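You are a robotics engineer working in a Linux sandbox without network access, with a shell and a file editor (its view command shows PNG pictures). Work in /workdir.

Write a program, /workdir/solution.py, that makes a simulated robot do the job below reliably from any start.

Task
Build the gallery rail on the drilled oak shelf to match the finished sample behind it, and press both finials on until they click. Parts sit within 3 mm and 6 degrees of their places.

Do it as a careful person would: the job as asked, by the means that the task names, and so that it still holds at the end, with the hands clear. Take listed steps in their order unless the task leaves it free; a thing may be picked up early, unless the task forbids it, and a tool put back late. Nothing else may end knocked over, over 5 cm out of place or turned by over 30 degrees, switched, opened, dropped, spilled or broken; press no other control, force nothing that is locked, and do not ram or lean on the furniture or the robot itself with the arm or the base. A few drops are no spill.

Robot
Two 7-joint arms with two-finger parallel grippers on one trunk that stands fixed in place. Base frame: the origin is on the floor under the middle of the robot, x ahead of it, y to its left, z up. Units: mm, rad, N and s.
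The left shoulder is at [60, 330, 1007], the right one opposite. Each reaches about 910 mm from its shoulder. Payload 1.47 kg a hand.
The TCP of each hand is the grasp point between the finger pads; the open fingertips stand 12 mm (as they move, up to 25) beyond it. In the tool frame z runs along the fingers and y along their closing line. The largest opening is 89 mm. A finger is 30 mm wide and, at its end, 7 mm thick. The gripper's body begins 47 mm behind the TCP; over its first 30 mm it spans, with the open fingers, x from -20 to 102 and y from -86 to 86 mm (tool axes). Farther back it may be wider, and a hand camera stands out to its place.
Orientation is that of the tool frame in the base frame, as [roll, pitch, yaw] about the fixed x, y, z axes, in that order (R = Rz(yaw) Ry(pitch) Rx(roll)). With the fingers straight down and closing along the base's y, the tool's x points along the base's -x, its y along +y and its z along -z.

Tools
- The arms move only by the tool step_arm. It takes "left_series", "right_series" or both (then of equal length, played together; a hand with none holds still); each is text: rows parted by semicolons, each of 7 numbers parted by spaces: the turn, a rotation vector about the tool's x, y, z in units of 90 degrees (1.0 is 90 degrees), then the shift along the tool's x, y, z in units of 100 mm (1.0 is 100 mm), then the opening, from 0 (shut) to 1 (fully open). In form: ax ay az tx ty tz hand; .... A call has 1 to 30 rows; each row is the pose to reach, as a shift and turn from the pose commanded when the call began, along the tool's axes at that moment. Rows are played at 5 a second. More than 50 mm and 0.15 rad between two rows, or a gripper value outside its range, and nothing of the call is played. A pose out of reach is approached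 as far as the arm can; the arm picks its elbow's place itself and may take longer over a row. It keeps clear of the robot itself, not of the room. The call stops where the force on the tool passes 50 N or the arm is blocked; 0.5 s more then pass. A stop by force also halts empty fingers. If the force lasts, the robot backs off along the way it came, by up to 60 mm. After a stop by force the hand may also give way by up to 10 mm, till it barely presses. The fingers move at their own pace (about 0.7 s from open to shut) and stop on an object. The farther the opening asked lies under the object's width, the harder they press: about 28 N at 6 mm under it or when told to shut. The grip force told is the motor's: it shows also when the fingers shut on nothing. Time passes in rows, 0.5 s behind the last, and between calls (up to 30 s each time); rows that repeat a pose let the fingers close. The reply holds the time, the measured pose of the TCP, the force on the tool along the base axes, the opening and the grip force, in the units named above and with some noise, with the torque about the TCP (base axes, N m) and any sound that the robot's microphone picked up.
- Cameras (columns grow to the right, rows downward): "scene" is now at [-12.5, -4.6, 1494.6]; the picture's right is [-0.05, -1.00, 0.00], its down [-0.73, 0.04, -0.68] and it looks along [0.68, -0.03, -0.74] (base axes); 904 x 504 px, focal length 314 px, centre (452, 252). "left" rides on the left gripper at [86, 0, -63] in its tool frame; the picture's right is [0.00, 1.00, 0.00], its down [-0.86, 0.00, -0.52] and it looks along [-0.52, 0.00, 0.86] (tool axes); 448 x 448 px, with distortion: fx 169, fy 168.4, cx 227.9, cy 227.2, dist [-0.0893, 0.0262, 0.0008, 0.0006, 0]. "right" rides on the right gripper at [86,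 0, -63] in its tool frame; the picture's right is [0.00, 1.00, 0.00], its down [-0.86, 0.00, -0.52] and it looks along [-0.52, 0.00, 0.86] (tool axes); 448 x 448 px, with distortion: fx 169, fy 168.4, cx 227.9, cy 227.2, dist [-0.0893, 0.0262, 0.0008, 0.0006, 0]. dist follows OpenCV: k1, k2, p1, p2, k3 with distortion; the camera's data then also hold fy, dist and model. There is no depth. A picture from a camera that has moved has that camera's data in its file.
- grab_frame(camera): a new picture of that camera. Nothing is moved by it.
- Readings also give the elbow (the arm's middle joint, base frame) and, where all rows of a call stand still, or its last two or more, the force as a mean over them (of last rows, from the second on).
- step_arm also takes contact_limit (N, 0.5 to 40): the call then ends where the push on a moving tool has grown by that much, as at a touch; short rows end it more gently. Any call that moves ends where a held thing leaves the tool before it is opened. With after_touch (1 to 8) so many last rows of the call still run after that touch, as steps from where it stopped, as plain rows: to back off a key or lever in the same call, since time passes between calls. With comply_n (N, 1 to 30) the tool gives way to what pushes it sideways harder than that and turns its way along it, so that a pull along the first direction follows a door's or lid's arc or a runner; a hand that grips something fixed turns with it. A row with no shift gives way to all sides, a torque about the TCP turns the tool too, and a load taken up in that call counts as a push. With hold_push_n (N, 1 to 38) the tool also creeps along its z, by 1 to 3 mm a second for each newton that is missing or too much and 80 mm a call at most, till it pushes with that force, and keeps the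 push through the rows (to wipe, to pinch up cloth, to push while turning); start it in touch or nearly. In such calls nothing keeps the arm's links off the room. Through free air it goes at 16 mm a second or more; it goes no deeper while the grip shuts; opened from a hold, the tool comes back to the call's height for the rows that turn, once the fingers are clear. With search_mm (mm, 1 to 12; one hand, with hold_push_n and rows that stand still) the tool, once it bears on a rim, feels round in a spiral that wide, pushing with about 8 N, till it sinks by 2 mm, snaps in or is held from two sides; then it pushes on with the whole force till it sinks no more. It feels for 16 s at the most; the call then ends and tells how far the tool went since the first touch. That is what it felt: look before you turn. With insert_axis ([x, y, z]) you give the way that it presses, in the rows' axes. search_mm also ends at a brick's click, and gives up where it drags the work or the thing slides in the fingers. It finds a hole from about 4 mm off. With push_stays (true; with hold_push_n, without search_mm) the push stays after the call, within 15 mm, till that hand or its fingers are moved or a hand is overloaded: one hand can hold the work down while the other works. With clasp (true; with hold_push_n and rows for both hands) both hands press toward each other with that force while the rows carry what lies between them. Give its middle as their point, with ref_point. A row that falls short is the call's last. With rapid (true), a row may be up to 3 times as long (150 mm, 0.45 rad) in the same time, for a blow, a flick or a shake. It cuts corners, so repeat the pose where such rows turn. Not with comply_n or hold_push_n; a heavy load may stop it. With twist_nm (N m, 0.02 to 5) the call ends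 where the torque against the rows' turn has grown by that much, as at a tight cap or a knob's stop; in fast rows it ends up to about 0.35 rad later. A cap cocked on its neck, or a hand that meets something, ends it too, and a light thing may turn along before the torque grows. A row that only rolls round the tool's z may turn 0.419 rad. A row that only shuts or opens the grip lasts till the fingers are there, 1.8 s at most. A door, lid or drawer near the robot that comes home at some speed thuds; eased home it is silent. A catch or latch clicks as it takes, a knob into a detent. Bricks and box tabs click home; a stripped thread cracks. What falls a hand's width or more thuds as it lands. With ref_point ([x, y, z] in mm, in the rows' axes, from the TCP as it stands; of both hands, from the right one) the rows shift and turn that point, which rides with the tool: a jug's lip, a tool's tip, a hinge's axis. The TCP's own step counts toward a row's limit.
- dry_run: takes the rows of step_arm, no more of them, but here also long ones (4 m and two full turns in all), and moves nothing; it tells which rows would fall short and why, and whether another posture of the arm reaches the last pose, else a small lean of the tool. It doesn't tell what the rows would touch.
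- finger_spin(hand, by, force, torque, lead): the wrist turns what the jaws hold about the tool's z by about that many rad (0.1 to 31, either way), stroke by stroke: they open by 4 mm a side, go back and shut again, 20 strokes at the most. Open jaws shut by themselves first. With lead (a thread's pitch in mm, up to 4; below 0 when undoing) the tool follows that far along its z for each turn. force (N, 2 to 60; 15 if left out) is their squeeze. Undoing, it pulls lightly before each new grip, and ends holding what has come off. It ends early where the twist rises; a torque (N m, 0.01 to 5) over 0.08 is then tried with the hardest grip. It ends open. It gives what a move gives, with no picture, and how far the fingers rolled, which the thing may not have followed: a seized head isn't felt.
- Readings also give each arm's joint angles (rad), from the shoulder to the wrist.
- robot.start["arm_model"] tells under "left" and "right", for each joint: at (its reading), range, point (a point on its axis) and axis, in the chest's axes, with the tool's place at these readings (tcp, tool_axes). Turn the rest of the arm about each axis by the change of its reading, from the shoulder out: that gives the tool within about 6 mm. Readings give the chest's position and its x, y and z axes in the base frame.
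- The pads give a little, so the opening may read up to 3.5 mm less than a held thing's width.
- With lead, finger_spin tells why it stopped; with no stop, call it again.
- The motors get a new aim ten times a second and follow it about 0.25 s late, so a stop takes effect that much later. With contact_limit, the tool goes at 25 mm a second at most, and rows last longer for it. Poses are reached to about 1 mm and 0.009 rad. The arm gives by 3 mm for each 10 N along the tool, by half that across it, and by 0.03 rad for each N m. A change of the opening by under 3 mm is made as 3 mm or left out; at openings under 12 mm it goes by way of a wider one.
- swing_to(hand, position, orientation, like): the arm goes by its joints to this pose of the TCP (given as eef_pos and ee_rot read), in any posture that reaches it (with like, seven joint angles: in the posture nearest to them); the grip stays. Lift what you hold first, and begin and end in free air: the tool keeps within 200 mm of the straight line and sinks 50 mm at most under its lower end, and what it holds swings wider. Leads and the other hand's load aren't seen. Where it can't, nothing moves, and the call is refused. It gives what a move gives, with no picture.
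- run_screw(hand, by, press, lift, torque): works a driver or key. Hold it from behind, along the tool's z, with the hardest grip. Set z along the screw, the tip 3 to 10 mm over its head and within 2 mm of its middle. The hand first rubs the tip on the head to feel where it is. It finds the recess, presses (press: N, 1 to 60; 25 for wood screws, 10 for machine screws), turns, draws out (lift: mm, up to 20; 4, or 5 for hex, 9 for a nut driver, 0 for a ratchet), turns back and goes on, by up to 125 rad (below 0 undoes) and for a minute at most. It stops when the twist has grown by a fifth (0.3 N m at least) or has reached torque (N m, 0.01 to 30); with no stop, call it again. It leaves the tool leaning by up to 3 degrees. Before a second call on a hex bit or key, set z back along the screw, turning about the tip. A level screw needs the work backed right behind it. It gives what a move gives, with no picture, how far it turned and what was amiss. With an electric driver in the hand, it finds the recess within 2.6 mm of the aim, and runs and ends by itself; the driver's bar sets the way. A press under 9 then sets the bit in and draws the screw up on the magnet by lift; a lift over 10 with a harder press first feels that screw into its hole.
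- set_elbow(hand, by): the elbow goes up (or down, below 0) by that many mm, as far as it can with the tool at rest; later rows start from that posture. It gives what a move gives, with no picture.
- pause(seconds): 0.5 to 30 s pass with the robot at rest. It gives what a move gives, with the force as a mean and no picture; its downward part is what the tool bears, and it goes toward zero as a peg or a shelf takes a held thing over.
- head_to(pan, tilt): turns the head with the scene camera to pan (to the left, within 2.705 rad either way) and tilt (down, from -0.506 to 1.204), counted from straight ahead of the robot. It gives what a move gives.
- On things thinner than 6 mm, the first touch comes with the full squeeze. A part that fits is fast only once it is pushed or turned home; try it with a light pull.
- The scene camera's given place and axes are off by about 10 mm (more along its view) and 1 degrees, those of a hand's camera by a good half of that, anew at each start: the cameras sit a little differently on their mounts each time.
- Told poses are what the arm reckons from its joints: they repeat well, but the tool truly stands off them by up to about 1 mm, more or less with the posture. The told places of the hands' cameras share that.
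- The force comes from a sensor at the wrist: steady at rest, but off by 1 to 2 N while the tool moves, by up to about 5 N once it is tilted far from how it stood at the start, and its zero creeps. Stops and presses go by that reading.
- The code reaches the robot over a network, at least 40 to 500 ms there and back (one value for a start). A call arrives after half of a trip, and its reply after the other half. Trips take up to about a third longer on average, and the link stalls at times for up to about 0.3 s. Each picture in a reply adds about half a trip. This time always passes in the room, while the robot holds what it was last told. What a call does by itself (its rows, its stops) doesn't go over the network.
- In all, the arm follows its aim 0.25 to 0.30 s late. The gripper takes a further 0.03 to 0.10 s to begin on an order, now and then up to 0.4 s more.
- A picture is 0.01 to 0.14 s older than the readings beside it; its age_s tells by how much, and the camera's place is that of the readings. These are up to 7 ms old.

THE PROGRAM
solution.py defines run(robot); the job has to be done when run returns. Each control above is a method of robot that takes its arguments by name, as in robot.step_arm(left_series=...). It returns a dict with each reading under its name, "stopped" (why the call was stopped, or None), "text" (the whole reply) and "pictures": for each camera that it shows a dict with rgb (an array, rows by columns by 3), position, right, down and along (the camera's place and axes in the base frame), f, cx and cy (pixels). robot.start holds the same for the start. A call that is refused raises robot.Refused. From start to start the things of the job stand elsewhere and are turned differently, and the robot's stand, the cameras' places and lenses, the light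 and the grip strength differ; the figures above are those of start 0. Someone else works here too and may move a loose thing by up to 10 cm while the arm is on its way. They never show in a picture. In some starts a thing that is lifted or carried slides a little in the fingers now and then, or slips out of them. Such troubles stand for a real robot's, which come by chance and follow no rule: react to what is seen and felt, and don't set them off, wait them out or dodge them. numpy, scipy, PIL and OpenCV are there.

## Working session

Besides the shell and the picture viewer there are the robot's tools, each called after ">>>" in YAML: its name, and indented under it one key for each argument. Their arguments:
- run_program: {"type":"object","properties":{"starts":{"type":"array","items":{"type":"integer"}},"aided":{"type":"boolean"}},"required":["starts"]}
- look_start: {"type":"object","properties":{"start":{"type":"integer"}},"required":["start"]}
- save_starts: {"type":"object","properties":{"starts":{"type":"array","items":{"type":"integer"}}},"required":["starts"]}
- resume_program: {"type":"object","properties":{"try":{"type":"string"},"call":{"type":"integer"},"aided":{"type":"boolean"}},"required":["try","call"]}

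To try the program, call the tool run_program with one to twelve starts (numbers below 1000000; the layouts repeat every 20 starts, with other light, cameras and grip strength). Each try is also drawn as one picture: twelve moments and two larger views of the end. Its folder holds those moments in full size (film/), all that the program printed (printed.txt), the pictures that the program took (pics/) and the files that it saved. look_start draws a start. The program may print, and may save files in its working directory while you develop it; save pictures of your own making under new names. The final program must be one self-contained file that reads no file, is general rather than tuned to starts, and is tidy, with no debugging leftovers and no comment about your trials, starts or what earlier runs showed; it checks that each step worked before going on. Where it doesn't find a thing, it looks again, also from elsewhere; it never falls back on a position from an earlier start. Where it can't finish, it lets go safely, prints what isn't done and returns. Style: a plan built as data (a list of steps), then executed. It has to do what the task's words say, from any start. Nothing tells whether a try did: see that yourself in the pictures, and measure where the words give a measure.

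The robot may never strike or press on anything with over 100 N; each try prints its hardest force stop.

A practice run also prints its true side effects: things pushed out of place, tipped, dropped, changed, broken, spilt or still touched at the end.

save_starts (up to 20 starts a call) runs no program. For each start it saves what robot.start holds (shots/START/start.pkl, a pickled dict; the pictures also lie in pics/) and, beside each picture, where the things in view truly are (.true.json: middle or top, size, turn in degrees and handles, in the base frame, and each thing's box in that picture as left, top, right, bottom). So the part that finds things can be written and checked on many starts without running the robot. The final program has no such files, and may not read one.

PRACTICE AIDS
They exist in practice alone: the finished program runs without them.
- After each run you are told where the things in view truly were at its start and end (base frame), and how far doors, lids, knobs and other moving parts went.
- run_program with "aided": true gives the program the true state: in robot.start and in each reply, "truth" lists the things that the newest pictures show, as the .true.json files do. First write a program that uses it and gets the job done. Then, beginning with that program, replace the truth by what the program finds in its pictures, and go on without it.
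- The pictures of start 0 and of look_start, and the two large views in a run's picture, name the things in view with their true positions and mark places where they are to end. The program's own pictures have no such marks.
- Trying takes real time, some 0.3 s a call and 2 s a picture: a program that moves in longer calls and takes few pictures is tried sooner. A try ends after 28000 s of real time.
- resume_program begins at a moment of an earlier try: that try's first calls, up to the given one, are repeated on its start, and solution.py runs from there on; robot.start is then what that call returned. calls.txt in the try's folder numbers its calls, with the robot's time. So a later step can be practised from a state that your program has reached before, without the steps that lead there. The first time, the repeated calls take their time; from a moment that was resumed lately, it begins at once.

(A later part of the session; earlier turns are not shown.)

```bash
cd /workdir; ls; ls dev dev/src runs | head -100; wc -l dev/src/*; cat dev/make.sh
```

```text
dev
pics
runs
shots
solution.py
start0
dev:
ba0.py
ba1.py
held.py
lib0.py
lib1.py
m1.py
m2.py
m3.py
make.sh
mv.py
o1.py
o10.py
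o11.py
o12.py
o13.py
o14.py
o2.py
o3.py
o4.py
o5.py
o6.py
o7.py
o8.py
o9.py
off.py
rect.py
shim.py
src
src_v1
t_collect.py
t_drop.py
t_res.py
t_stats.py
t_x.py
v.png
v2.png
view.py
vis0.py
z.py

dev/src:
10_base.py
20_parts.py
30_arm.py
40_vision.py
45_search.py
50_grips.py
60_bench.py
70_plan.py
80_work.py
90_run.py

runs:
002_start1
003_start0
004_start0
005_start0
006_start0
007_start0
008_start0
009_start1
010_start100
010_start101
010_start103
010_start118
011_start100
012_start0
012_start4
012_start5
012_start6
013_start0
014_start0
015_start0
015_start3
016_start3
017_start1
017_start10
017_start100
017_start14
017_start18
017_start2
017_start5
017_start7
018_start10
019_start10
020_start10
021_start20
021_start21
021_start22
021_start24
021_start26
021_start28
021_start29
021_start31
021_start33
021_start35
022_start0
022_start100
022_start14
   76 dev/src/10_base.py
  202 dev/src/20_parts.py
  178 dev/src/30_arm.py
  174 dev/src/40_vision.py
  137 dev/src/45_search.py
   87 dev/src/50_grips.py
  250 dev/src/60_bench.py
  129 dev/src/70_plan.py
  213 dev/src/80_work.py
  170 dev/src/90_run.py
 1616 total
#!/bin/bash
cd /workdir
if [ "$1" = final ]; then cat dev/src/*.py | grep -v '#D$' > solution.py; else cat dev/src/*.py dev/shim.py $1 > solution.py; fi
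python -c "import ast;ast.parse(open('solution.py').read())" && wc -l solution.py
```

```bash
cd /workdir; cat dev/src/10_base* dev/src/20_parts* dev/src/30_arm*
```

```text
"""Builds the gallery rail on the drilled shelf and presses both finials home.

Lengths are in mm, angles in degrees and forces in N. A pose is a 4 x 4 matrix.
"""
import itertools
from collections import namedtuple
from contextlib import suppress

import cv2
import numpy as np
from scipy import ndimage
from scipy.optimize import least_squares
from scipy.spatial.transform import Rotation

inv, norm = np.linalg.inv, np.linalg.norm


class Trouble(Exception):
    """A step did not work out."""


# ---------------------------------------------------------------- poses

def frame(position=(0, 0, 0), yaw=0.0, lean=0.0, roll=0.0):
    pose = np.eye(4)
    pose[:3, :3] = Rotation.from_euler("ZXY", [yaw, roll, -lean], degrees=True).as_matrix()
    pose[:3, 3] = position
    return pose


def tool(position=(0, 0, 0), yaw=0.0, lean=0.0, roll=0.0):
    """Fingers down, camera on the side of yaw; lean tips the fingers that way."""
    return frame(position, yaw, lean, roll) @ np.diag([1.0, -1.0, -1.0, 1.0])


def tool_angles(pose):
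    yaw, roll, pitch = Rotation.from_matrix(pose[:3, :3] * [1, -1, -1]).as_euler("ZXY", degrees=True)
    return np.array([yaw, -pitch, roll])


def nudge(step):
    """The pose of a shift and a rotation vector."""
    pose = frame(step[:3])
    pose[:3, :3] = Rotation.from_rotvec(step[3:], degrees=True).as_matrix()
    return pose


def steps_of(pose):
    return np.r_[pose[:3, 3], Rotation.from_matrix(pose[:3, :3]).as_rotvec(degrees=True)]


def raised(pose, height):
    return frame((0, 0, height)) @ pose


def place(pose, points):
    """Points carried by one pose or by a stack of poses."""
    return points @ np.swapaxes(pose[..., :3, :3], -1, -2) + pose[..., None, :3, 3]


def heading(vector):
    return np.degrees(np.arctan2(vector[1], vector[0]))


def wrap(angle):
    return (angle + 180) % 360 - 180


def unit(vectors):
    return vectors / (norm(vectors, axis=-1, keepdims=True) + 1e-9)


def dot(a, b):
    return np.sum(a * b, axis=-1, keepdims=True)


# ---------------------------------------------------------------- the parts

RING = np.stack([np.cos(np.arange(24) * np.pi / 12), np.sin(np.arange(24) * np.pi / 12)], axis=1)
UP = np.array([0.0, 0.0, 1.0])


def corners(box):
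    return np.array(list(itertools.product(*np.transpose(box))), float)


def lattice(box, spacing):
    lines = [np.linspace(low, high, int((high - low) / spacing) + 2) for low, high in np.transpose(box)]
    return np.array(list(itertools.product(*lines)))


def along_loop(loop, spacing):
    """Evenly spaced points along a closed line, and its direction at each."""
    sides = np.roll(loop, -1, axis=0) - loop
    ends = np.cumsum(norm(sides, axis=1))
    stations = np.arange(spacing / 2, ends[-1], spacing)
    side = np.searchsorted(ends, stations)
    tangents = unit(sides[side])
    return loop[side] + sides[side] - (ends[side] - stations)[:, None] * tangents, tangents


def crosses(eye, points, boxes, margin=0.0, reach=np.inf):
    """Which lines of sight from the eye through the points meet a box; reach 1 ends them at the points."""
    grown = boxes + [[-margin], [margin]]
    times = (grown[:, :, None] - eye) / (points - eye + 1e-9)
    enter, leave = times.min(axis=1).max(axis=-1), times.max(axis=1).min(axis=-1)
    return ((enter < leave) & (leave > 0) & (enter < reach)).any(axis=0)


def box_distance(points, boxes):
    """How far points lie outside the nearest of some boxes."""
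    nearest = np.inf
    for low, high in boxes:
        nearest = np.minimum(nearest, np.maximum(low - points, points - high).max(axis=-1))
    return nearest


class Turned:
    """A part from the lathe, as convex pieces of (height, radius); height 0 is the face that it stands on.

    Its beds are the ways it can rest on a flat top, as poses over the origin with its length along x.
    """
    round = True

    def __init__(self, name, width, pieces, dark=False):
        self.name, self.width, self.dark = name, width, dark
        self.pieces = [np.array([(*(r * spoke), h) for h, r in piece for spoke in RING]) for piece in pieces]
        self.boxes = np.array([[piece.min(axis=0), piece.max(axis=0)] for piece in self.pieces])
        self.corners = np.vstack([piece[::6] for piece in self.pieces])
        self.foot, self.top = self.corners[:, 2].min(), self.corners[:, 2].max()
        self.radius = self.corners[:, 0].max()
        self.skin = np.vstack([piece[::3] for piece in self.pieces]
                              + [lattice([(0, 0, self.foot), (0, 0, self.top)], 5)])
        lying = frame((0, 0, self.radius), 0, -90) @ frame((0, 0, -(self.foot + self.top) / 2))
        self.beds = [lying] if self.foot < 0 else [frame(), lying]

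    def outline(self, eye, up):
        """Points of the outline seen from the eye, the outline's direction there, and which are hole rims."""
        ahead = unit([0, 0, self.top / 2] - eye)
        right = unit(np.cross(ahead, [0.3, 0.5, 0.1]))
        axes = np.stack([right, np.cross(right, ahead)], axis=1)

        def flat(points):
            return np.float32(100 * (points - eye) @ axes / dot(points - eye, ahead))

        loops = [piece[cv2.convexHull(flat(piece), returnPoints=False)[:, 0]] for piece in self.pieces]
        points, tangents = [], []
        for loop in loops:
            own, directions = along_loop(loop, 1.2)
            others = [flat(other) for other in loops if other is not loop]
            beside = flat(own + 0.5 * unit(np.cross(directions, eye - own)))
            free = [all(cv2.pointPolygonTest(other, tuple(spot.tolist()), False) < 0 for other in others)
                    for spot in beside]
            points.append(own[free])
            tangents.append(directions[free])
        points = np.vstack(points)
        return points, np.vstack(tangents), np.zeros(len(points), bool)


class Plank:
    """A flat part, as boxes with holes through them; its beds are flat, on either side and upside down."""
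    round = dark = False

    def __init__(self, name, boxes, holes, bore=3.3):
        self.name, self.boxes, self.holes = name, np.array(boxes, float), np.array(holes, float)
        self.corners = np.vstack([corners(box) for box in self.boxes])
        self.foot, self.top = self.corners[:, 2].min(), self.corners[:, 2].max()
        self.width = np.ptp(self.corners[:, 1])
        centred = frame((0, 0, -(self.foot + self.top) / 2))
        turned = [frame(roll=roll) @ centred for roll in (0, 90, -90, 180)]
        self.beds = [raised(pose, -place(pose, self.corners)[:, 2].min()) for pose in turned]
        self.faces = [self.upper_edges(bed, bore) for bed in self.beds]
        self.skin = np.vstack([points[~in_hole] for points, _, in_hole in self.faces[::3]])

    def upper_edges(self, bed, bore):
        boxes = np.sort(place(bed, self.boxes), axis=1)
        rims = [along_loop(corners(box)[[1, 5, 7, 3]], 4.0) for box in boxes]
        count = sum(len(points) for points, _ in rims)
        for x, y, _ in place(bed, self.holes) if abs(bed[2, 2]) > 0.5 else ():
            top = max(high[2] for low, high in boxes if low[0] < x < high[0])
            rims.append(along_loop((x, y, top) + np.c_[bore * RING[::-1], np.zeros(24)], 1.0))
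        points, tangents = (np.vstack(part) for part in zip(*rims))
        return place(inv(bed), points), tangents @ bed[:3, :3], np.arange(len(points)) >= count

    def outline(self, eye, up):
        """As for a turned part, but only the upper edges, which stay sharp in any light."""
        index = np.argmax([bed[2, :3] @ up for bed in self.beds])
        points, tangents, in_hole = self.faces[index]
        beside = points + 0.6 * np.cross(tangents, self.beds[index][2, :3])
        keep = ~np.where(in_hole, crosses(eye, points, self.boxes, -0.2, 1.0), crosses(eye, beside, self.boxes))
        return points[keep], tangents[keep], in_hole[keep]


PEG_BODY, RAIL_HEIGHT, SHELF_HEIGHT, RACK_HEIGHT = 46.0, 14.0, 21.0, 18.0
TENON = [(-10, 2.3), (-9, 3.1), (0, 3.1)]
SPINDLE_HALF = [TENON, [(0, 6.5), (7, 6.5)], [(7, 5.5), (10, 5.5), (11, 4.6)]]
SPINDLE = Turned("spindle", 13.0, SPINDLE_HALF + [[(PEG_BODY - h, r) for h, r in piece] for piece in SPINDLE_HALF]
                 + [[(11, 4.6), (15, 5.8), (20, 7.25), (23, 7.5), (26, 7.25), (31, 5.8), (35, 4.6)]])
POST = Turned("post", 20.0, [TENON, [(0, 10), (23, 10), (PEG_BODY, 10)],
                             [(PEG_BODY, 3.1), (58, 3.1), (69, 3.1), (70, 2.3)]], dark=True)
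FINIAL = Turned("finial", 19.0, [[(0, 9), (3.5, 9), (5.5, 7.5)],
                                 [(5, 7.2), (9, 8.9), (13, 9.3), (17, 8.5), (21, 5.9), (23.5, 2.3)]], dark=True)
SHORT_RAIL = Plank("short rail", [[(-72, -10, 0), (-51.6, 10, 7)], [(-51.6, -10, 0), (72, 10, 14)]],
                   [(x, 0, 0) for x in (-62, 0, 60)], 3.6)
LONG_RAIL = Plank("long rail", [[(-190, -10, 7), (-169.6, 10, 14)], [(-169.6, -10, 0), (169.6, 10, 14)],
                                [(169.6, -10, 7), (190, 10, 14)]],
                  [(x, 0, 0) for x in (-180, -108, -36, 36, 108, 180)], 3.6)
SHELF = Plank("shelf", [[(-80, -200, -19), (80, 200, 0)]],
              [(-62, y, 0) for y in (-180, -108, -36, 36, 108, 180)]
              + [(x, y, 0) for x in (0, 60) for y in (-180, 180)])
RACK_HOLES = [(x, y, 0) for x in (-24, 24) for y in (-72, -36, 0, 36, 72)]
RACK = Plank("rack", [[(-42, -100, -RACK_HEIGHT), (42, 100, 0)]], RACK_HOLES + [(0, -92, 0), (0, 92, 0)])
PARTS = {LONG_RAIL: 1, SHORT_RAIL: 2, POST: 2, SPINDLE: 8, FINIAL: 2}
PEGS = (POST, SPINDLE)


class Thing:
    """A part and where it is: local is its pose on the thing or in the hand that carries it, if any.

    A rough thing was not measured well enough for anything but to be laid on the bare table.
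    """

    def __init__(self, kind, local, carrier=None, rough=False):
        self.kind, self.local, self.carrier, self.rough = kind, local, carrier, rough

    @property
    def pose(self):
        return self.carrier.pose @ self.local if self.carrier else self.local

    def put(self, pose, carrier):
        self.local, self.carrier = inv(carrier.pose) @ pose if carrier else pose, carrier

    @property
    def corners(self):
        return place(self.pose, self.kind.corners)

    @property
    def middle(self):
        return place(self.pose, np.array([[0, 0, (self.kind.foot + self.kind.top) / 2]]))[0]

    @property
    def bed(self):
        return max(self.kind.beds, key=lambda bed: bed[2, :3] @ self.pose[2, :3])

    @property
    def upright(self):
        return self.pose[2, 2] > 0.8

    @property
    def overturned(self):
        return not (self.kind.round or self.upright)

    @property
    def pegged(self):
        return self.kind in PEGS and isinstance(self.carrier, Thing)


def same_place(thing, other):
    return norm(thing.middle - other.middle) < 12


def fingertip(gap):
    """How far the fingertips stand beyond the TCP."""
    return np.sqrt(55 ** 2 - (gap / 2 - 9) ** 2) - 29.9


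def hand_boxes(gap):
    """The fingers, then the rest of the hand, as boxes in the tool frame."""
    half, tip = gap / 2, fingertip(gap)
    finger = np.array([[(-15, half, tip - 12), (15, half + 7, tip)], [(-15, half, tip - 42), (15, half + 15, tip - 12)],
                       [(-15, half + 2, tip - 55), (15, half + 30, tip - 42)],
                       [(-15, half + 2, -50), (15, max(58, half + 42), tip - 55)]])
    other = np.sort(finger * [1, -1, 1], axis=1)
    body = [[(-28, -56, -100), (34, 56, -47)], [(-45, -58, -290), (45, 58, -100)],
            [(-61, -22, -130), (-28, 22, -84)], [(74, -17, -106), (117, 17, -68)]]
    return np.vstack([finger, other, body])


# ---------------------------------------------------------------- the arms

FULL_GAP = 88.7
UPPER_ARM, FOREARM, ELBOW_KINK = 297.7, 351.2, np.radians(12.75)
WRIST_ALONG, WRIST_ACROSS = 247.0, 76.0
AT_EASE = [-0.3, -0.3, 0.0, 2.3, 0.0, 1.1, -0.3]


class Arm:
    """One arm, with the pose that it was last told (aim) and the one that it reports (pose)."""

    def __init__(self, robot, side):
        self.robot, self.side = robot, side
        self.sign = 1 if side == "left" else -1
        self.shoulder = np.add(robot.start["chest position"], robot.start["arm_model"][side]["point"][0])
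        self.offset = np.zeros(3)
        self.read(robot.start)
        self.aim, self.gap, self.parked = self.pose, FULL_GAP, False
        self.load, self.held_width = None, 0.0
        picture = robot.start["pictures"][side]
        camera = frame(picture["position"])
        axes = np.transpose([picture["right"], picture["down"], picture["along"]])
        camera[:3, :3] = Rotation.from_matrix(axes).as_matrix()
        self.mount = inv(self.pose) @ camera

    def read(self, reply):
        self.reply = reply
        self.pose = frame(reply[self.side + "_eef_pos"] + self.offset)
        self.pose[:3, :3] = Rotation.from_euler("xyz", reply[self.side + "_ee_rot"]).as_matrix()
        self.opening = reply[self.side + "_opening"]
        self.force = np.array(reply[self.side + "_ft_force"])

    def call(self, control, **arguments):
        try:
            self.read(control(**arguments))
        except self.robot.Refused as refusal:
            raise Trouble(f"the {self.side} arm refused a move: {refusal}") from None

    @property
    def holding(self):
        return self.load is not None and self.opening > 0.4 * self.held_width

    def bearing(self, point):
        return heading(point - self.shoulder)

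    def posture(self, poses):
        """Spare reach, bend of the wrist and turn of the last joint at a stack of poses, elbow up."""
        along = poses[..., :3, 2]
        flange = poses[..., :3, 3] - WRIST_ALONG * along - self.shoulder
        outward = across = unit(flange - dot(flange, along) * along)
        for _ in range(3):
            wrist = flange - WRIST_ACROSS * across
            length, line = norm(wrist, axis=-1, keepdims=True), unit(wrist)
            cosine = (length ** 2 + FOREARM ** 2 - UPPER_ARM ** 2) / (2 * length * FOREARM)
            droop = np.arccos(np.clip(cosine, -1, 1)) + ELBOW_KINK
            forearm = np.cos(droop) * line + np.sin(droop) * unit(line * line[..., 2:] - UP)
            sideways = forearm - dot(forearm, along) * along
            across = unit(sideways)
        bend = np.degrees(np.arctan2(norm(sideways, axis=-1), dot(forearm, along)[..., 0]))
        bend = np.where(dot(across, outward)[..., 0] > 0, bend, -bend)
        turn = np.degrees(np.arctan2(dot(across, poses[..., :3, 1]), dot(across, poses[..., :3, 0])))
        return UPPER_ARM + FOREARM - length[..., 0], bend, turn[..., 0]

    def strain(self, poses):
        """0 where the arm is at ease; 1 and more where it cannot be relied on."""
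        spare, bend, turn = self.posture(poses)
        return (np.maximum(0, (25 - spare) / 20) ** 2 + np.maximum(0, (28 - bend) / 14) ** 2
                + np.maximum(0, (abs(turn) - 140) / 28) ** 2)

    def follow(self, poses, gap=None, stride=45.0, rest=0, **options):
        """Moves through the poses in straight lines; tells whether the last one was reached unstopped."""
        self.gap, self.parked = self.gap if gap is None else min(gap, FULL_GAP), False
        rows, last = [], self.aim
        for pose in poses:
            step = steps_of(inv(last) @ pose)
            count = int(np.ceil(max(norm(step[:3]) / stride, norm(step[3:]) / 7.5, 0.1)))
            rows += [last @ nudge(step * (i + 1) / count) for i in range(count)]
            last = pose
        rows += [last] * rest
        for first in range(0, len(rows), 30):
            batch = rows[first:first + 30]
            numbers = [np.r_[step[3:] / 90, step[:3] / 100, self.gap / FULL_GAP]
                       for step in (steps_of(inv(self.aim) @ row) for row in batch)]
            series = "; ".join(" ".join(f"{value:.5f}" for value in row) for row in numbers)
            self.call(self.robot.step_arm, **{self.side + "_series": series}, **options)
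            self.aim, line = batch[-1].copy(), unit(batch[-1][:3, 3] - self.aim[:3, 3])
            if self.load and not self.holding:
                self.aim = self.pose
                raise Trouble(f"the {self.load.kind.name} slipped out of the fingers")
            if self.reply["stopped"]:
                self.aim[:3, 3] += line * (line @ (self.pose - self.aim)[:3, 3])
            miss = steps_of(inv(self.aim) @ self.pose)
            astray = (norm(miss[:3]) > 6 or norm(miss[3:]) > 2) and (norm(self.force) < 7 or self.reply["stopped"])
            if astray:
                self.aim = self.pose
            if astray or self.reply["stopped"]:
                return False
        return True

    def rise(self, height, **options):
        return self.follow([raised(self.aim, height)], **options)

    def grip(self, gap):
        self.follow([self.aim], gap, rest=3)

    def shortfall(self, poses, relief, gap=None):
        """How far each of a stack of poses has to rise for hand and load to clear a chart of heights."""
        boxes = np.vstack([hand_boxes(self.gap), hand_boxes(self.gap if gap is None else gap)[:8]])
        points = [lattice(box, 28) for box in boxes]
        if self.load:
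            points.append(place(self.load.local, self.load.kind.skin))
        points = place(poses, np.vstack(points))
        return (look_up(np.broadcast_to(relief, CHART_SHAPE), points) - points[..., 2]).max(axis=-1)

    def travel(self, goal, relief, gap=None):
        """Goes to a pose with hand and load kept above a height, or a chart of heights, on the way."""
        ends = []
        for pose in (self.aim, goal):
            angles, bearing = tool_angles(pose), self.bearing(pose[:3, 3])
            angles[0] = bearing + wrap(angles[0] - bearing)
            ends.append(np.r_[pose[:3, 3], angles])
        change, stride = ends[1] - ends[0], 24 if self.load else 44
        count = int(np.ceil(max(norm(change[:3]) / stride, norm(change[3:]) / 7.3, 1)))
        way = []
        for i in range(count + 1):
            x, y, z, yaw, lean, roll = ends[0] + change * i / count
            choices = np.array([tool((x, y, z), yaw, lean * share, roll) for share in np.linspace(1, 0, 11)])
            choices[:, 2, 3] += np.maximum(0, self.shortfall(choices, relief, gap))
            cost = self.strain(choices) + np.linspace(0, 1, 11) ** 2
            way.append(choices[np.argmin(cost) if 0 < i < count else 0])
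        way, rows = np.array(way), np.arange(count + 1)
        way[:, 2, 3] = (way[:, 2, 3] - stride * np.maximum(0, abs(rows - rows[:, None]) - 1)).max(axis=1)
        if not self.follow([way[0], *way, way[-1], goal], gap, rest=1):
            raise Trouble(f"the {self.side} arm did not get where it was sent")
        self.aim = self.aim @ nudge(0.4 * steps_of(inv(self.aim) @ self.pose))

    def park(self, floor):
        """Draws the hand back to its own side and puts the joints at ease."""
        if self.parked:
            return
        self.rise(max(0, floor + 80 - self.pose[2, 3]))
        position = self.shoulder + [370, 120 * self.sign, -20]
        self.call(self.robot.swing_to, hand=self.side, position=position.tolist(), orientation=[np.pi, 0, 0],
                  like=AT_EASE)
        self.aim, self.parked = self.pose, True

    def settle(self, goal, point, within=0.4, yaw_within=1.0):
        """Comes down to a pose, and again until a point of the tool frame is over its place.

        The arm lands on a coarse grid that shifts with each move, so only the axes that are off are moved.
        """
        self.follow([goal])
        for _ in range(10):
            miss = (place(self.pose, point[None]) - place(goal, point[None]))[0] * [1, 1, 0]
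            turn = steps_of(self.pose @ inv(goal))[5]
            off, askew = abs(miss) > within, abs(turn) > yaw_within
            if not (off.any() or askew):
                return
            again = self.aim.copy()
            again[:3, :3] = frame(yaw=-0.7 * turn * askew)[:3, :3] @ again[:3, :3]
            again[:3, 3] -= 0.7 * miss * off
            away = again.copy()
            away[:3, :3] = frame(yaw=1.3 * np.sign(turn) * askew)[:3, :3] @ away[:3, :3]
            away[:3, 3] += 2.6 * np.sign(miss) * off + [0, 0, 2]
            self.follow([away, again])

    def eye(self, position, yaw, lean):
        """The pose that puts the camera at a place, drawn in toward the shoulder as far as need be."""
        pose = tool(position, yaw, lean)
        pose[:3, 3] -= pose[:3, :3] @ self.mount[:3, 3]
        while self.posture(pose)[0] < 15:
            pose[:2, 3] -= 5 * unit(pose[:2, 3] - self.shoulder[:2])
        return pose

    def look(self):
        return View(self, self.robot.grab_frame(camera=self.side)["pictures"][self.side])
```

```bash
cd /workdir; cat dev/src/40_vision* dev/src/45_search* dev/src/50_grips*
```

```text
# ---------------------------------------------------------------- seeing

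class View:
    """A picture from a hand's camera, balanced so that the table is grey and wood is red minus blue."""

    def __init__(self, arm, picture):
        self.arm, self.tool, self.lens = arm, arm.pose, picture
        self.hand = hand_boxes(arm.opening)[:9]
        rgb = cv2.GaussianBlur(np.float32(picture["rgb"]), (0, 0), 0.7)
        pixels = rgb[::4, ::4].reshape(-1, 3)
        bright = pixels.max(axis=1)
        grey = pixels[(np.ptp(pixels, axis=1) < 0.25 * bright) & (bright > 30) & (bright < 200)]
        self.rgb = rgb * np.float32(80 / np.median(grey[:, 1]) / np.median(grey / grey[:, 1:2], axis=0))
        self.wood = self.rgb[..., 0] - self.rgb[..., 2]

    @property
    def camera(self):
        return self.tool @ self.arm.mount

    def project(self, points):
        """Pixels of points that are given in the camera's frame."""
        x, y = np.moveaxis(np.clip(points[..., :2] / np.maximum(points[..., 2:], 1e-3), -2.5, 2.5), -1, 0)
        k1, k2, p1, p2, k3 = self.lens["dist"]
        r2 = x * x + y * y
        radial = 1 + r2 * (k1 + r2 * (k2 + r2 * k3))
        column = self.lens["f"] * (x * radial + 2 * p1 * x * y + p2 * (r2 + 2 * x * x)) + self.lens["cx"]
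        row = self.lens["fy"] * (y * radial + 2 * p2 * x * y + p1 * (r2 + 2 * y * y)) + self.lens["cy"]
        return np.stack([column, row], axis=-1)

    def pixels(self, points):
        return self.project(place(inv(self.camera), points))

    def shows(self, points, margin=2.0):
        """Which points lie in the picture and clear of the hand."""
        pixels = self.pixels(points)
        inside = ((pixels > 4) & (pixels < np.array(self.wood.shape[::-1]) - 5)).all(axis=-1)
        return inside & ~crosses(self.arm.mount[:3, 3], place(inv(self.tool), points), self.hand, margin)


def sample(image, pixels):
    return cv2.remap(image, np.float32(pixels), None, cv2.INTER_CUBIC, borderMode=cv2.BORDER_REPLICATE)


Marks = namedtuple("Marks", "view points pixels normals offsets clear")


def find_edges(view, thing, pose, others, span):
    """Looks across the expected outline, span pixels to either side, for where the wood ends."""
    eye = view.camera[:3, 3]
    local, tangents, in_hole = thing.kind.outline(place(inv(pose), eye[None])[0], pose[2, :3])
    points = place(pose, local)
    keep = view.shows(points)
    for other in others:
        back = inv(other.pose)
        keep &= ~crosses(place(back, eye[None])[0], place(back, points), other.kind.boxes, 2.0,
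                         np.where(in_hole, 1.0 if other.kind.round else 0.97, np.inf))
    if keep.sum() < 4:
        return None
    pixels = view.pixels(points[keep])
    normals = unit(view.pixels(place(pose, (local + 0.3 * tangents)[keep])) - pixels) @ [[0, 1], [-1, 0]]
    steps = np.arange(-span - 2, span + 2.1, 0.5)
    profiles = sample(view.wood, pixels[:, None] + steps[:, None] * normals[:, None])
    drops, steps = profiles[:, :-4] - profiles[:, 4:], steps[2:-2]
    best = 2 + np.argmax((drops * (1 - 0.4 * (steps / span) ** 2))[:, 2:-2], axis=1)
    around = best[:, None] + np.arange(-2, 3)
    peak = np.take_along_axis(drops, around, axis=1)
    slope, curve = peak @ [-2, -1, 0, 1, 2] / 10, peak @ [-2, 1, 2, 1, -2] / 7
    shift = slope / np.maximum(curve, 1e-3)
    clear = (peak[:, 2] > 7) & (abs(shift) < 1.2)
    return Marks(view, local[keep], pixels, normals, steps[best] + 0.5 * np.clip(shift, -1, 1), clear)


def fit(thing, views, others, spread, pivot=None, spans=(8, 4, 2, 2), mount_spread=None):
    """The pose at which a thing's outline meets the edges in the views, and the share of the outline that does.

    spread tells how far it may shift and turn about the pivot; with mount_spread the camera's seat is fitted too.
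    """
    pivot = frame(thing.middle) if pivot is None else pivot
    arm, start, seat = views[0].arm, inv(pivot) @ thing.pose, views[0].arm.mount
    guess, share = np.zeros(7 if mount_spread is None else 13), 0.0

    def apply(values):
        if mount_spread is not None:
            arm.mount = seat @ nudge(values[7:] * mount_spread)
        return pivot @ nudge(values[1:7] * spread) @ start

    def misses(values):
        pose, swell = apply(values), 0.3 * values[0]
        return np.concatenate([
            (dot(m.view.pixels(place(pose, m.points)) - m.pixels, m.normals)[:, 0] + swell - m.offsets)
            for m in marks])

    for span in spans:
        marks = [find_edges(view, thing, apply(guess), others, span) for view in views]
        marks = [m for m in marks if m]
        if not marks:
            break
        clear, tolerance = np.concatenate([m.clear for m in marks]), span / 4

        def residuals(values):
            error = misses(values)[clear] / tolerance
            return np.r_[np.sign(error) * np.sqrt(np.log1p(error ** 2)), values]

        guess = least_squares(residuals, guess, diff_step=None, max_nfev=15, xtol=1e-4, ftol=1e-4).x
        share = np.sum(clear * np.exp(-misses(guess) ** 2 / 2)) / max(len(clear), 25)
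    return apply(guess), share


RESTING = np.array([10, 10, 0.05, 0.01, 0.01, 10])
LOOSE = np.array([10, 10, 1.0, 0.1, 0.1, 20])
AREA, CELL = np.array([[496, -640], [900, 640]]), 2.0
CHART_SHAPE = tuple(np.int32((AREA[1] - AREA[0]) / CELL))


def best_fit(kind, poses, views, others, spread=RESTING, **options):
    """Of several guesses at a thing's pose, the one that fits best."""
    fits = [fit(Thing(kind, pose), views, others, spread, **options) for pose in poses]
    return max(fits, key=lambda found: found[1])


def plan_view(views, height):
    """The work area from straight above, as colours; each spot comes from the views that look down on it most."""
    x, y = np.meshgrid(*(np.arange(low, high, CELL) for low, high in AREA.T), indexing="ij")
    points = np.stack([x, y, np.full_like(x, height)], axis=-1).reshape(-1, 3)
    total, weights = 0.0, 1e-12
    for view in views:
        steep = -unit(points - view.camera[:3, 3])[:, 2:]
        weight = (view.shows(points, 4.0)[:, None] * steep ** 24).reshape(*x.shape, 1)
        total = total + weight * sample(view.rgb, view.pixels(points).reshape(*x.shape, 2))
        weights = weights + weight
    return np.float32(total / weights)


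def woodiness(rgb):
    return np.clip(((rgb[..., 0] - rgb[..., 2]) / (rgb[..., 0] + rgb[..., 2] + 10) - 0.06) / 0.08, 0, 1)


def to_cells(points):
    return (points[..., :2] - AREA[0]) / CELL


def look_up(chart, points):
    cells = np.clip(to_cells(points) + 0.5, 0, np.subtract(CHART_SHAPE, 1)).astype(int)
    return chart[cells[..., 0], cells[..., 1]]


def paint(chart, cells, value, margin):
    """Fills the hull of some cells, and a margin of cells round it."""
    hull = cv2.convexHull(np.int32(np.round(np.clip(cells[:, ::-1], -5000, 5000))))
    cv2.fillConvexPoly(chart, hull, value)
    cv2.polylines(chart, [hull], True, value, int(2 * margin) + 1)


def blank(chart, thing, margin):
    """Wipes a thing off a chart of the work area."""
    paint(chart, to_cells(thing.corners), 0, margin / CELL)


def match(chart, length, width):
    """Where on the chart a patch of this size stands out best: score, middle and direction."""
    size = int((np.hypot(length, width) / 2 + 14) / CELL)
    x, y = np.meshgrid(*[np.arange(-size, size + 1) * CELL] * 2, indexing="ij")
    found = []
    for yaw in np.arange(0, 180, 3 if length > 100 else 15):
        turned = (x + 1j * y) * np.exp(-1j * np.radians(yaw))
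        outside = np.maximum(abs(turned.real) - length / 2, abs(turned.imag) - width / 2)
        inner, ring = (outside < -2) & (outside > -30), (outside > 3) & (outside < 11)
        scores = cv2.filter2D(chart, -1, np.float32(inner / inner.sum() - ring / ring.sum()),
                              borderType=cv2.BORDER_CONSTANT)
        cell = np.unravel_index(np.argmax(scores), scores.shape)
        found.append((scores[cell], AREA[0] + CELL * np.array(cell), yaw))
    return max(found, key=lambda entry: entry[0])


# ---------------------------------------------------------------- searching for a part that may lie anywhere

UNSEEN = 0.3


def relief_of(things, table):
    """A chart of the heights of some things."""
    chart = np.full(CHART_SHAPE, table, np.float32)
    solids = [place(thing.pose, corners(box)) for thing in things for box in thing.kind.boxes]
    for solid in sorted(solids, key=lambda solid: solid[:, 2].max()):
        paint(chart, to_cells(solid), float(solid[:, 2].max()), 0)
    return chart


def poses_of(spots):
    """The poses of spots given as x, y, z, yaw and slope."""
    poses = np.tile(np.eye(4), (len(spots), 1, 1))
    poses[:, :3, :3] = Rotation.from_euler("ZY", spots[:, 3:] * [1, -1], degrees=True).as_matrix()
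    poses[:, :3, 3] = spots[:, :3]
    return poses


class Sight:
    """A view as a camera looking straight down would have it, with the tops of the known things that it shows."""
    SIZE, FOCUS = 480, 200.0

    def __init__(self, view, dark, things):
        self.eye = view.camera[:3, 3]
        slopes = (np.moveaxis(np.indices((self.SIZE, self.SIZE)), 0, -1) - self.SIZE / 2) / self.FOCUS
        points = self.eye + 300 * np.dstack([slopes, -np.ones(slopes.shape[:2])])
        red, green, blue = np.moveaxis(sample(view.rgb, view.pixels(points)), -1, 0)
        if dark:
            redness = (red - 2 * green + blue) / (red + green + blue + 40)
            self.tone = np.maximum(cv2.GaussianBlur(redness, (0, 0), 1.3), -0.01) / 0.025
        else:
            self.tone = np.log(np.maximum(red - blue, 0) + 15) / 0.13
        self.tops = np.zeros_like(self.tone)
        for thing in sorted(things, key=lambda thing: thing.corners[:, 2].max()):
            bears = thing.kind not in PARTS or thing.pegged
            paint(self.tops, self.spread(thing.corners), thing.corners[:, 2].max() if bears else 1e4, 2)
        shown = view.shows(points[::4, ::4].reshape(-1, 3), 4.0).reshape(self.SIZE // 4, -1)
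        self.tops[~ndimage.binary_erosion(shown).repeat(4, axis=0).repeat(4, axis=1)] = np.inf

    def spread(self, points):
        return (points[..., :2] - self.eye[:2]) * (self.FOCUS / (self.eye[2] - points[..., 2:])) + self.SIZE / 2

    def read(self, points):
        """The tone at points, and whether no known thing is in their way."""
        cell = tuple(np.moveaxis(np.clip(self.spread(points) + 0.5, 0, self.SIZE - 1).astype(int), -1, 0))
        return self.tone[cell], self.tops[cell] < points[..., 2] - 2


class Search:
    """Tries out where a part of some kind may lie, on the table or on the known things."""

    def __init__(self, kind, views, things, table):
        self.kind, self.sights = kind, [Sight(view, kind.dark, things) for view in views]
        low = [thing for thing in things if thing.corners[:, 2].max() < table + 45]
        self.reliefs = [relief_of(low, table)] + [relief_of(things, table)] * (not kind.round)
        self.length = np.ptp(place(kind.beds[-1], kind.corners)[:, 0])

    def keel(self, bed):
        """Points along the part's underside."""
        solid = place(bed, self.kind.skin)
        stations = np.arange(solid[:, 0].min() + 2, solid[:, 0].max(), 5)
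        return np.array([(x, 0, solid[abs(solid[:, 0] - x) < 5.1, 2].min()) for x in stations])

    def rest(self, spots, keel, relief):
        """The spots with the height and slope at which the part comes to rest there."""
        need = look_up(relief, place(poses_of(spots * [1, 1, 0, 1, 0]), keel)) - keel[:, 2]
        slopes = np.array([0, -2, 2, -4, 4, -7, 7, -10, 10, -14, 14, -19, 19, -25, 25, -32, 32])
        heights = np.stack([(need - np.tan(np.radians(slope)) * keel[:, 0]).max(axis=1) for slope in slopes], axis=1)
        best = np.argmin(heights + 0.05 * abs(slopes), axis=1)
        return np.c_[spots[:, :2], heights[np.arange(len(spots)), best], spots[:, 3], slopes[best]]

    def evidence(self, poses, bed, count=200):
        """How well the views show the part's outline at each of a stack of places for its bed; 1 is best."""
        points, tangents, in_hole = self.kind.outline(place(inv(bed), 2000 * UP[None])[0], bed[2, :3])
        every = len(points) // count + 1
        points, in_hole = place(bed, points[::every]), in_hole[::every]
        outward = unit(np.cross(tangents[::every] @ bed[:3, :3].T, UP))
        pairs = np.float32(np.vstack([points - 2 * outward, points + 2.5 * outward]))
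        weights = np.array([norm(poses[:, :3, 3] - sight.eye, axis=1) ** -4.0 for sight in self.sights])
        weights /= weights.max(axis=0)
        total, seen = np.full((2, len(poses), len(points)), 0.05) * [[[UNSEEN]], [[1]]]
        for sight, weight in zip(self.sights, weights):
            near = weight > 0.15
            tone, clear = sight.read(place(np.float32(poses[near]), pairs))
            clear = clear.reshape(-1, 2, len(points)).all(axis=1) * weight[near, None]
            total[near] += clear * np.clip(tone[:, :len(points)] - tone[:, len(points):], -0.5, 1)
            seen[near] += clear
        each = total / seen
        flanks = [each[:, ~in_hole & (side * outward[:, 1] > 0.5)].mean(axis=1) for side in (-1, 1)]
        return (np.minimum(*flanks) + each.mean(axis=1)) / 2

    def sweep(self, cells, bed):
        """The best spots among all directions at some cells, and their scores."""
        keel, found = self.keel(bed), []
        turn = 360 if self.kind is POST else 180
        for yaw in np.arange(0, turn, min(600 / self.length, 30)):
            along = cells @ [np.cos(np.radians(yaw)), np.sin(np.radians(yaw))]
            some = cells if self.kind.round else cells[along % (self.length / 8) < 4.5]
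            spots = np.c_[some, np.zeros((len(some), 3)) + (0, yaw, 0)]
            for relief in self.reliefs:
                spots = self.rest(spots, keel, relief)
                found.append(np.c_[spots, self.evidence(poses_of(spots), bed, 36)])
        found = np.vstack(found)
        return found[np.argsort(-found[:, 5])[:3000], :5]

    def hone(self, spot, bed, shift=4.0):
        """The best spot near a given one, and its score."""
        keel, chance = self.keel(bed), np.random.default_rng(0)
        spread = np.array([1, 1, 1, 150 / self.length, 150 / self.length])
        slide = np.array([np.cos(np.radians(spot[3])), np.sin(np.radians(spot[3])), 0, 0, 0]) * self.length / 60
        spots = spot[None]
        for size in shift * 0.7 ** np.arange(7):
            steps = chance.normal(size=(400, 5)) * spread + chance.normal(size=(400, 1)) * slide
            spots = np.vstack([spots, spots[np.arange(400) % len(spots)] + size * steps])
            resting = self.rest(spots, keel, self.reliefs[0])
            spots[::2] = resting[::2]
            under = place(poses_of(spots), keel)
            spots[:, 2] += np.maximum(0, (look_up(self.reliefs[0], under) - under[..., 2]).max(axis=1))
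            scores = self.evidence(poses_of(spots), bed, 100) - 0.05 * np.tanh((spots[:, 2] - resting[:, 2]) / 4)
            spots = spots[np.argsort(-scores)[:15]].repeat(2, axis=0)
        return scores.max(), spots[0]

    def leads(self, cells, count):
        """The likeliest spots, best first."""
        spots, found = self.sweep(cells, self.kind.beds[0]), []
        while len(spots) and len(found) < 3 * count:
            found.append(max((self.hone(spots[0], bed) for bed in self.kind.beds[:2]), key=lambda lead: lead[0]))
            spots = spots[norm(spots[:, :2] - spots[0, :2], axis=1) > self.length / 4]
        found.sort(key=lambda lead: -lead[0])
        return [(score, spot) for i, (score, spot) in enumerate(found)
                if all(norm(spot[:2] - other[:2]) > 12 for _, other in found[:i])][:count]


# ---------------------------------------------------------------- grips

Grip = namedtuple("Grip", "local cost width gap")
SPINS = np.array([frame(yaw=yaw) for yaw in range(0, 360, 10)])
OPEN_BY, TIPPED = 16.0, 22.0


def pad_grip(width, point, lean, depth, aside=0.0, yaw=0.0, roll=0.0):
    """The tool's pose on a part that has the point on the pads, depth behind their tips."""
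    return tool(point, yaw, lean, roll) @ frame((-aside, 0, depth - fingertip(width)))


def low_grip(width, along, lean, yaw=0.0):
    """A grip on a low part, with the pads' lowest corner just above its foot."""
    tilt, side = np.radians(max(abs(lean), 1)), np.copysign(1, lean)
    inward = min(15 * np.cos(tilt), 11 / np.tan(2 * tilt))
    return frame((along, 0, 2.0), yaw) @ pad_grip(width, (-side * inward, 0, 0), lean, 0, -15 * side)


def stations(kind):
    return (-30, -10, 10, 30, 50) if kind is SHORT_RAIL else range(-144, 145, 36)


def fine_grips(kind, upright):
    """The ways to hold a well measured part so that it can be put in its place, each with its drawback."""
    width = kind.width
    if kind is FINIAL and upright:
        ways = [(low_grip(width, 0, lean), ((lean - 10) / 35) ** 2) for lean in (0, 10, 20, 28, 35, 42)]
    elif kind is FINIAL:
        ways = [(pad_grip(width, (0, 0, 13), 82, 5.5, -2.5), 0.0)]
    elif kind in PEGS and upright:
        point = (0, 0, 33 if kind is SPINDLE else 24)
        ways = [(pad_grip(width, point, lean, 0), ((lean - 12) / 30) ** 2) for lean in (5, 12, 20, 27, 34, 41, 48)]
    elif kind in PEGS:
        ways = [(pad_grip(width, (0, 0, 42), lean, 3.5, 9), 1.0) for lean in (68, 76)]
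    else:
        choices = [(x, yaw, lean, (x / 120) ** 2 + ((lean - 10) / 45) ** 2)
                   for x in stations(kind) for yaw in (0, 180) for lean in (-30, -15, 0, 15, 25, 35, 45)]
        ways = [(low_grip(width, x, lean, yaw), cost) for x, yaw, lean, cost in choices]
        ways += [(pad_grip(width, (x, 0, 7), lean, 10, 0, yaw, roll), cost + 2) for x, yaw, lean, cost in choices
                 for roll in (-35, 35) if kind is LONG_RAIL and abs(lean) < 30]
    return [Grip(local, cost, width, width + OPEN_BY) for local, cost in ways]


def rough_grips(kind, bed):
    """The ways to get hold of a part at all, wherever it lies: across it, askew or, a peg, by its ends."""
    length, width, _ = np.ptp(place(bed, kind.corners), axis=0)
    if kind is FINIAL:
        ways = [(low_grip(width, 0, lean, yaw), (lean / 45) ** 2, width, length)
                for yaw in range(0, 360, 30) for lean in (0, 20, 35, 50)]
    else:
        places, skews = ((-18, 0, 18), (0, -20, 20, -35, 35)) if kind.round else (stations(kind), (0,))
        ways = [(low_grip(width, x, lean, yaw + skew), (3 * x / length) ** 2 + (lean / 45) ** 2 + abs(skew) / 25,
                 width, width / np.cos(np.radians(skew)) + 30 * np.tan(np.radians(abs(skew))))
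                for x, lean, yaw, skew in itertools.product(places, (-30, -15, 0, 15, 30, 45), (0, 180), skews)]
    if kind in PEGS:
        ways += [(frame((0, y, 0)) @ low_grip(length, 0, lean, yaw), 2 + (lean / 45) ** 2, length, length)
                 for y in (-11, 0, 11) for lean in (0, 20) for yaw in (-90, 90)]
    return [Grip(inv(bed) @ local, cost + squeeze, held, min(span + spare, FULL_GAP))
            for local, cost, held, span in ways for spare, squeeze in ((OPEN_BY, 0.0), (OPEN_BY / 2, 1.0))]


def passing_grips(rail, sign, yaw):
    """The grips of giver and taker for a quarter turn of a rail, and the bed that it then has."""
    def across(bed, along):
        width = np.ptp(place(bed, rail.kind.corners)[:, 1])
        local = inv(bed) @ low_grip(width, along * np.cos(np.radians(yaw)), 0, yaw)
        return Grip(local, 0.0, width, width + OPEN_BY)

    give = across(rail.bed, -28)
    turned = max(rail.kind.beds, key=lambda bed: sign * bed[2, :3] @ give.local[:3, 1])
    return give, across(turned, 28), turned


def tipped(thing):
    """A finial leaning on the rim of its foot, from where it rights itself."""
    return Thing(thing.kind, thing.pose @ frame((0, 0, thing.kind.radius * np.sin(np.radians(TIPPED))), 0, -TIPPED))


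def standings(thing):
    """The poses that count as the same: a round part on its foot may be turned any way."""
    if not (thing.kind.round and thing.upright) or thing.rough:
        return thing.pose[None]
    origin = frame(thing.pose[:3, 3])
    return origin @ SPINS @ inv(origin) @ thing.pose
```

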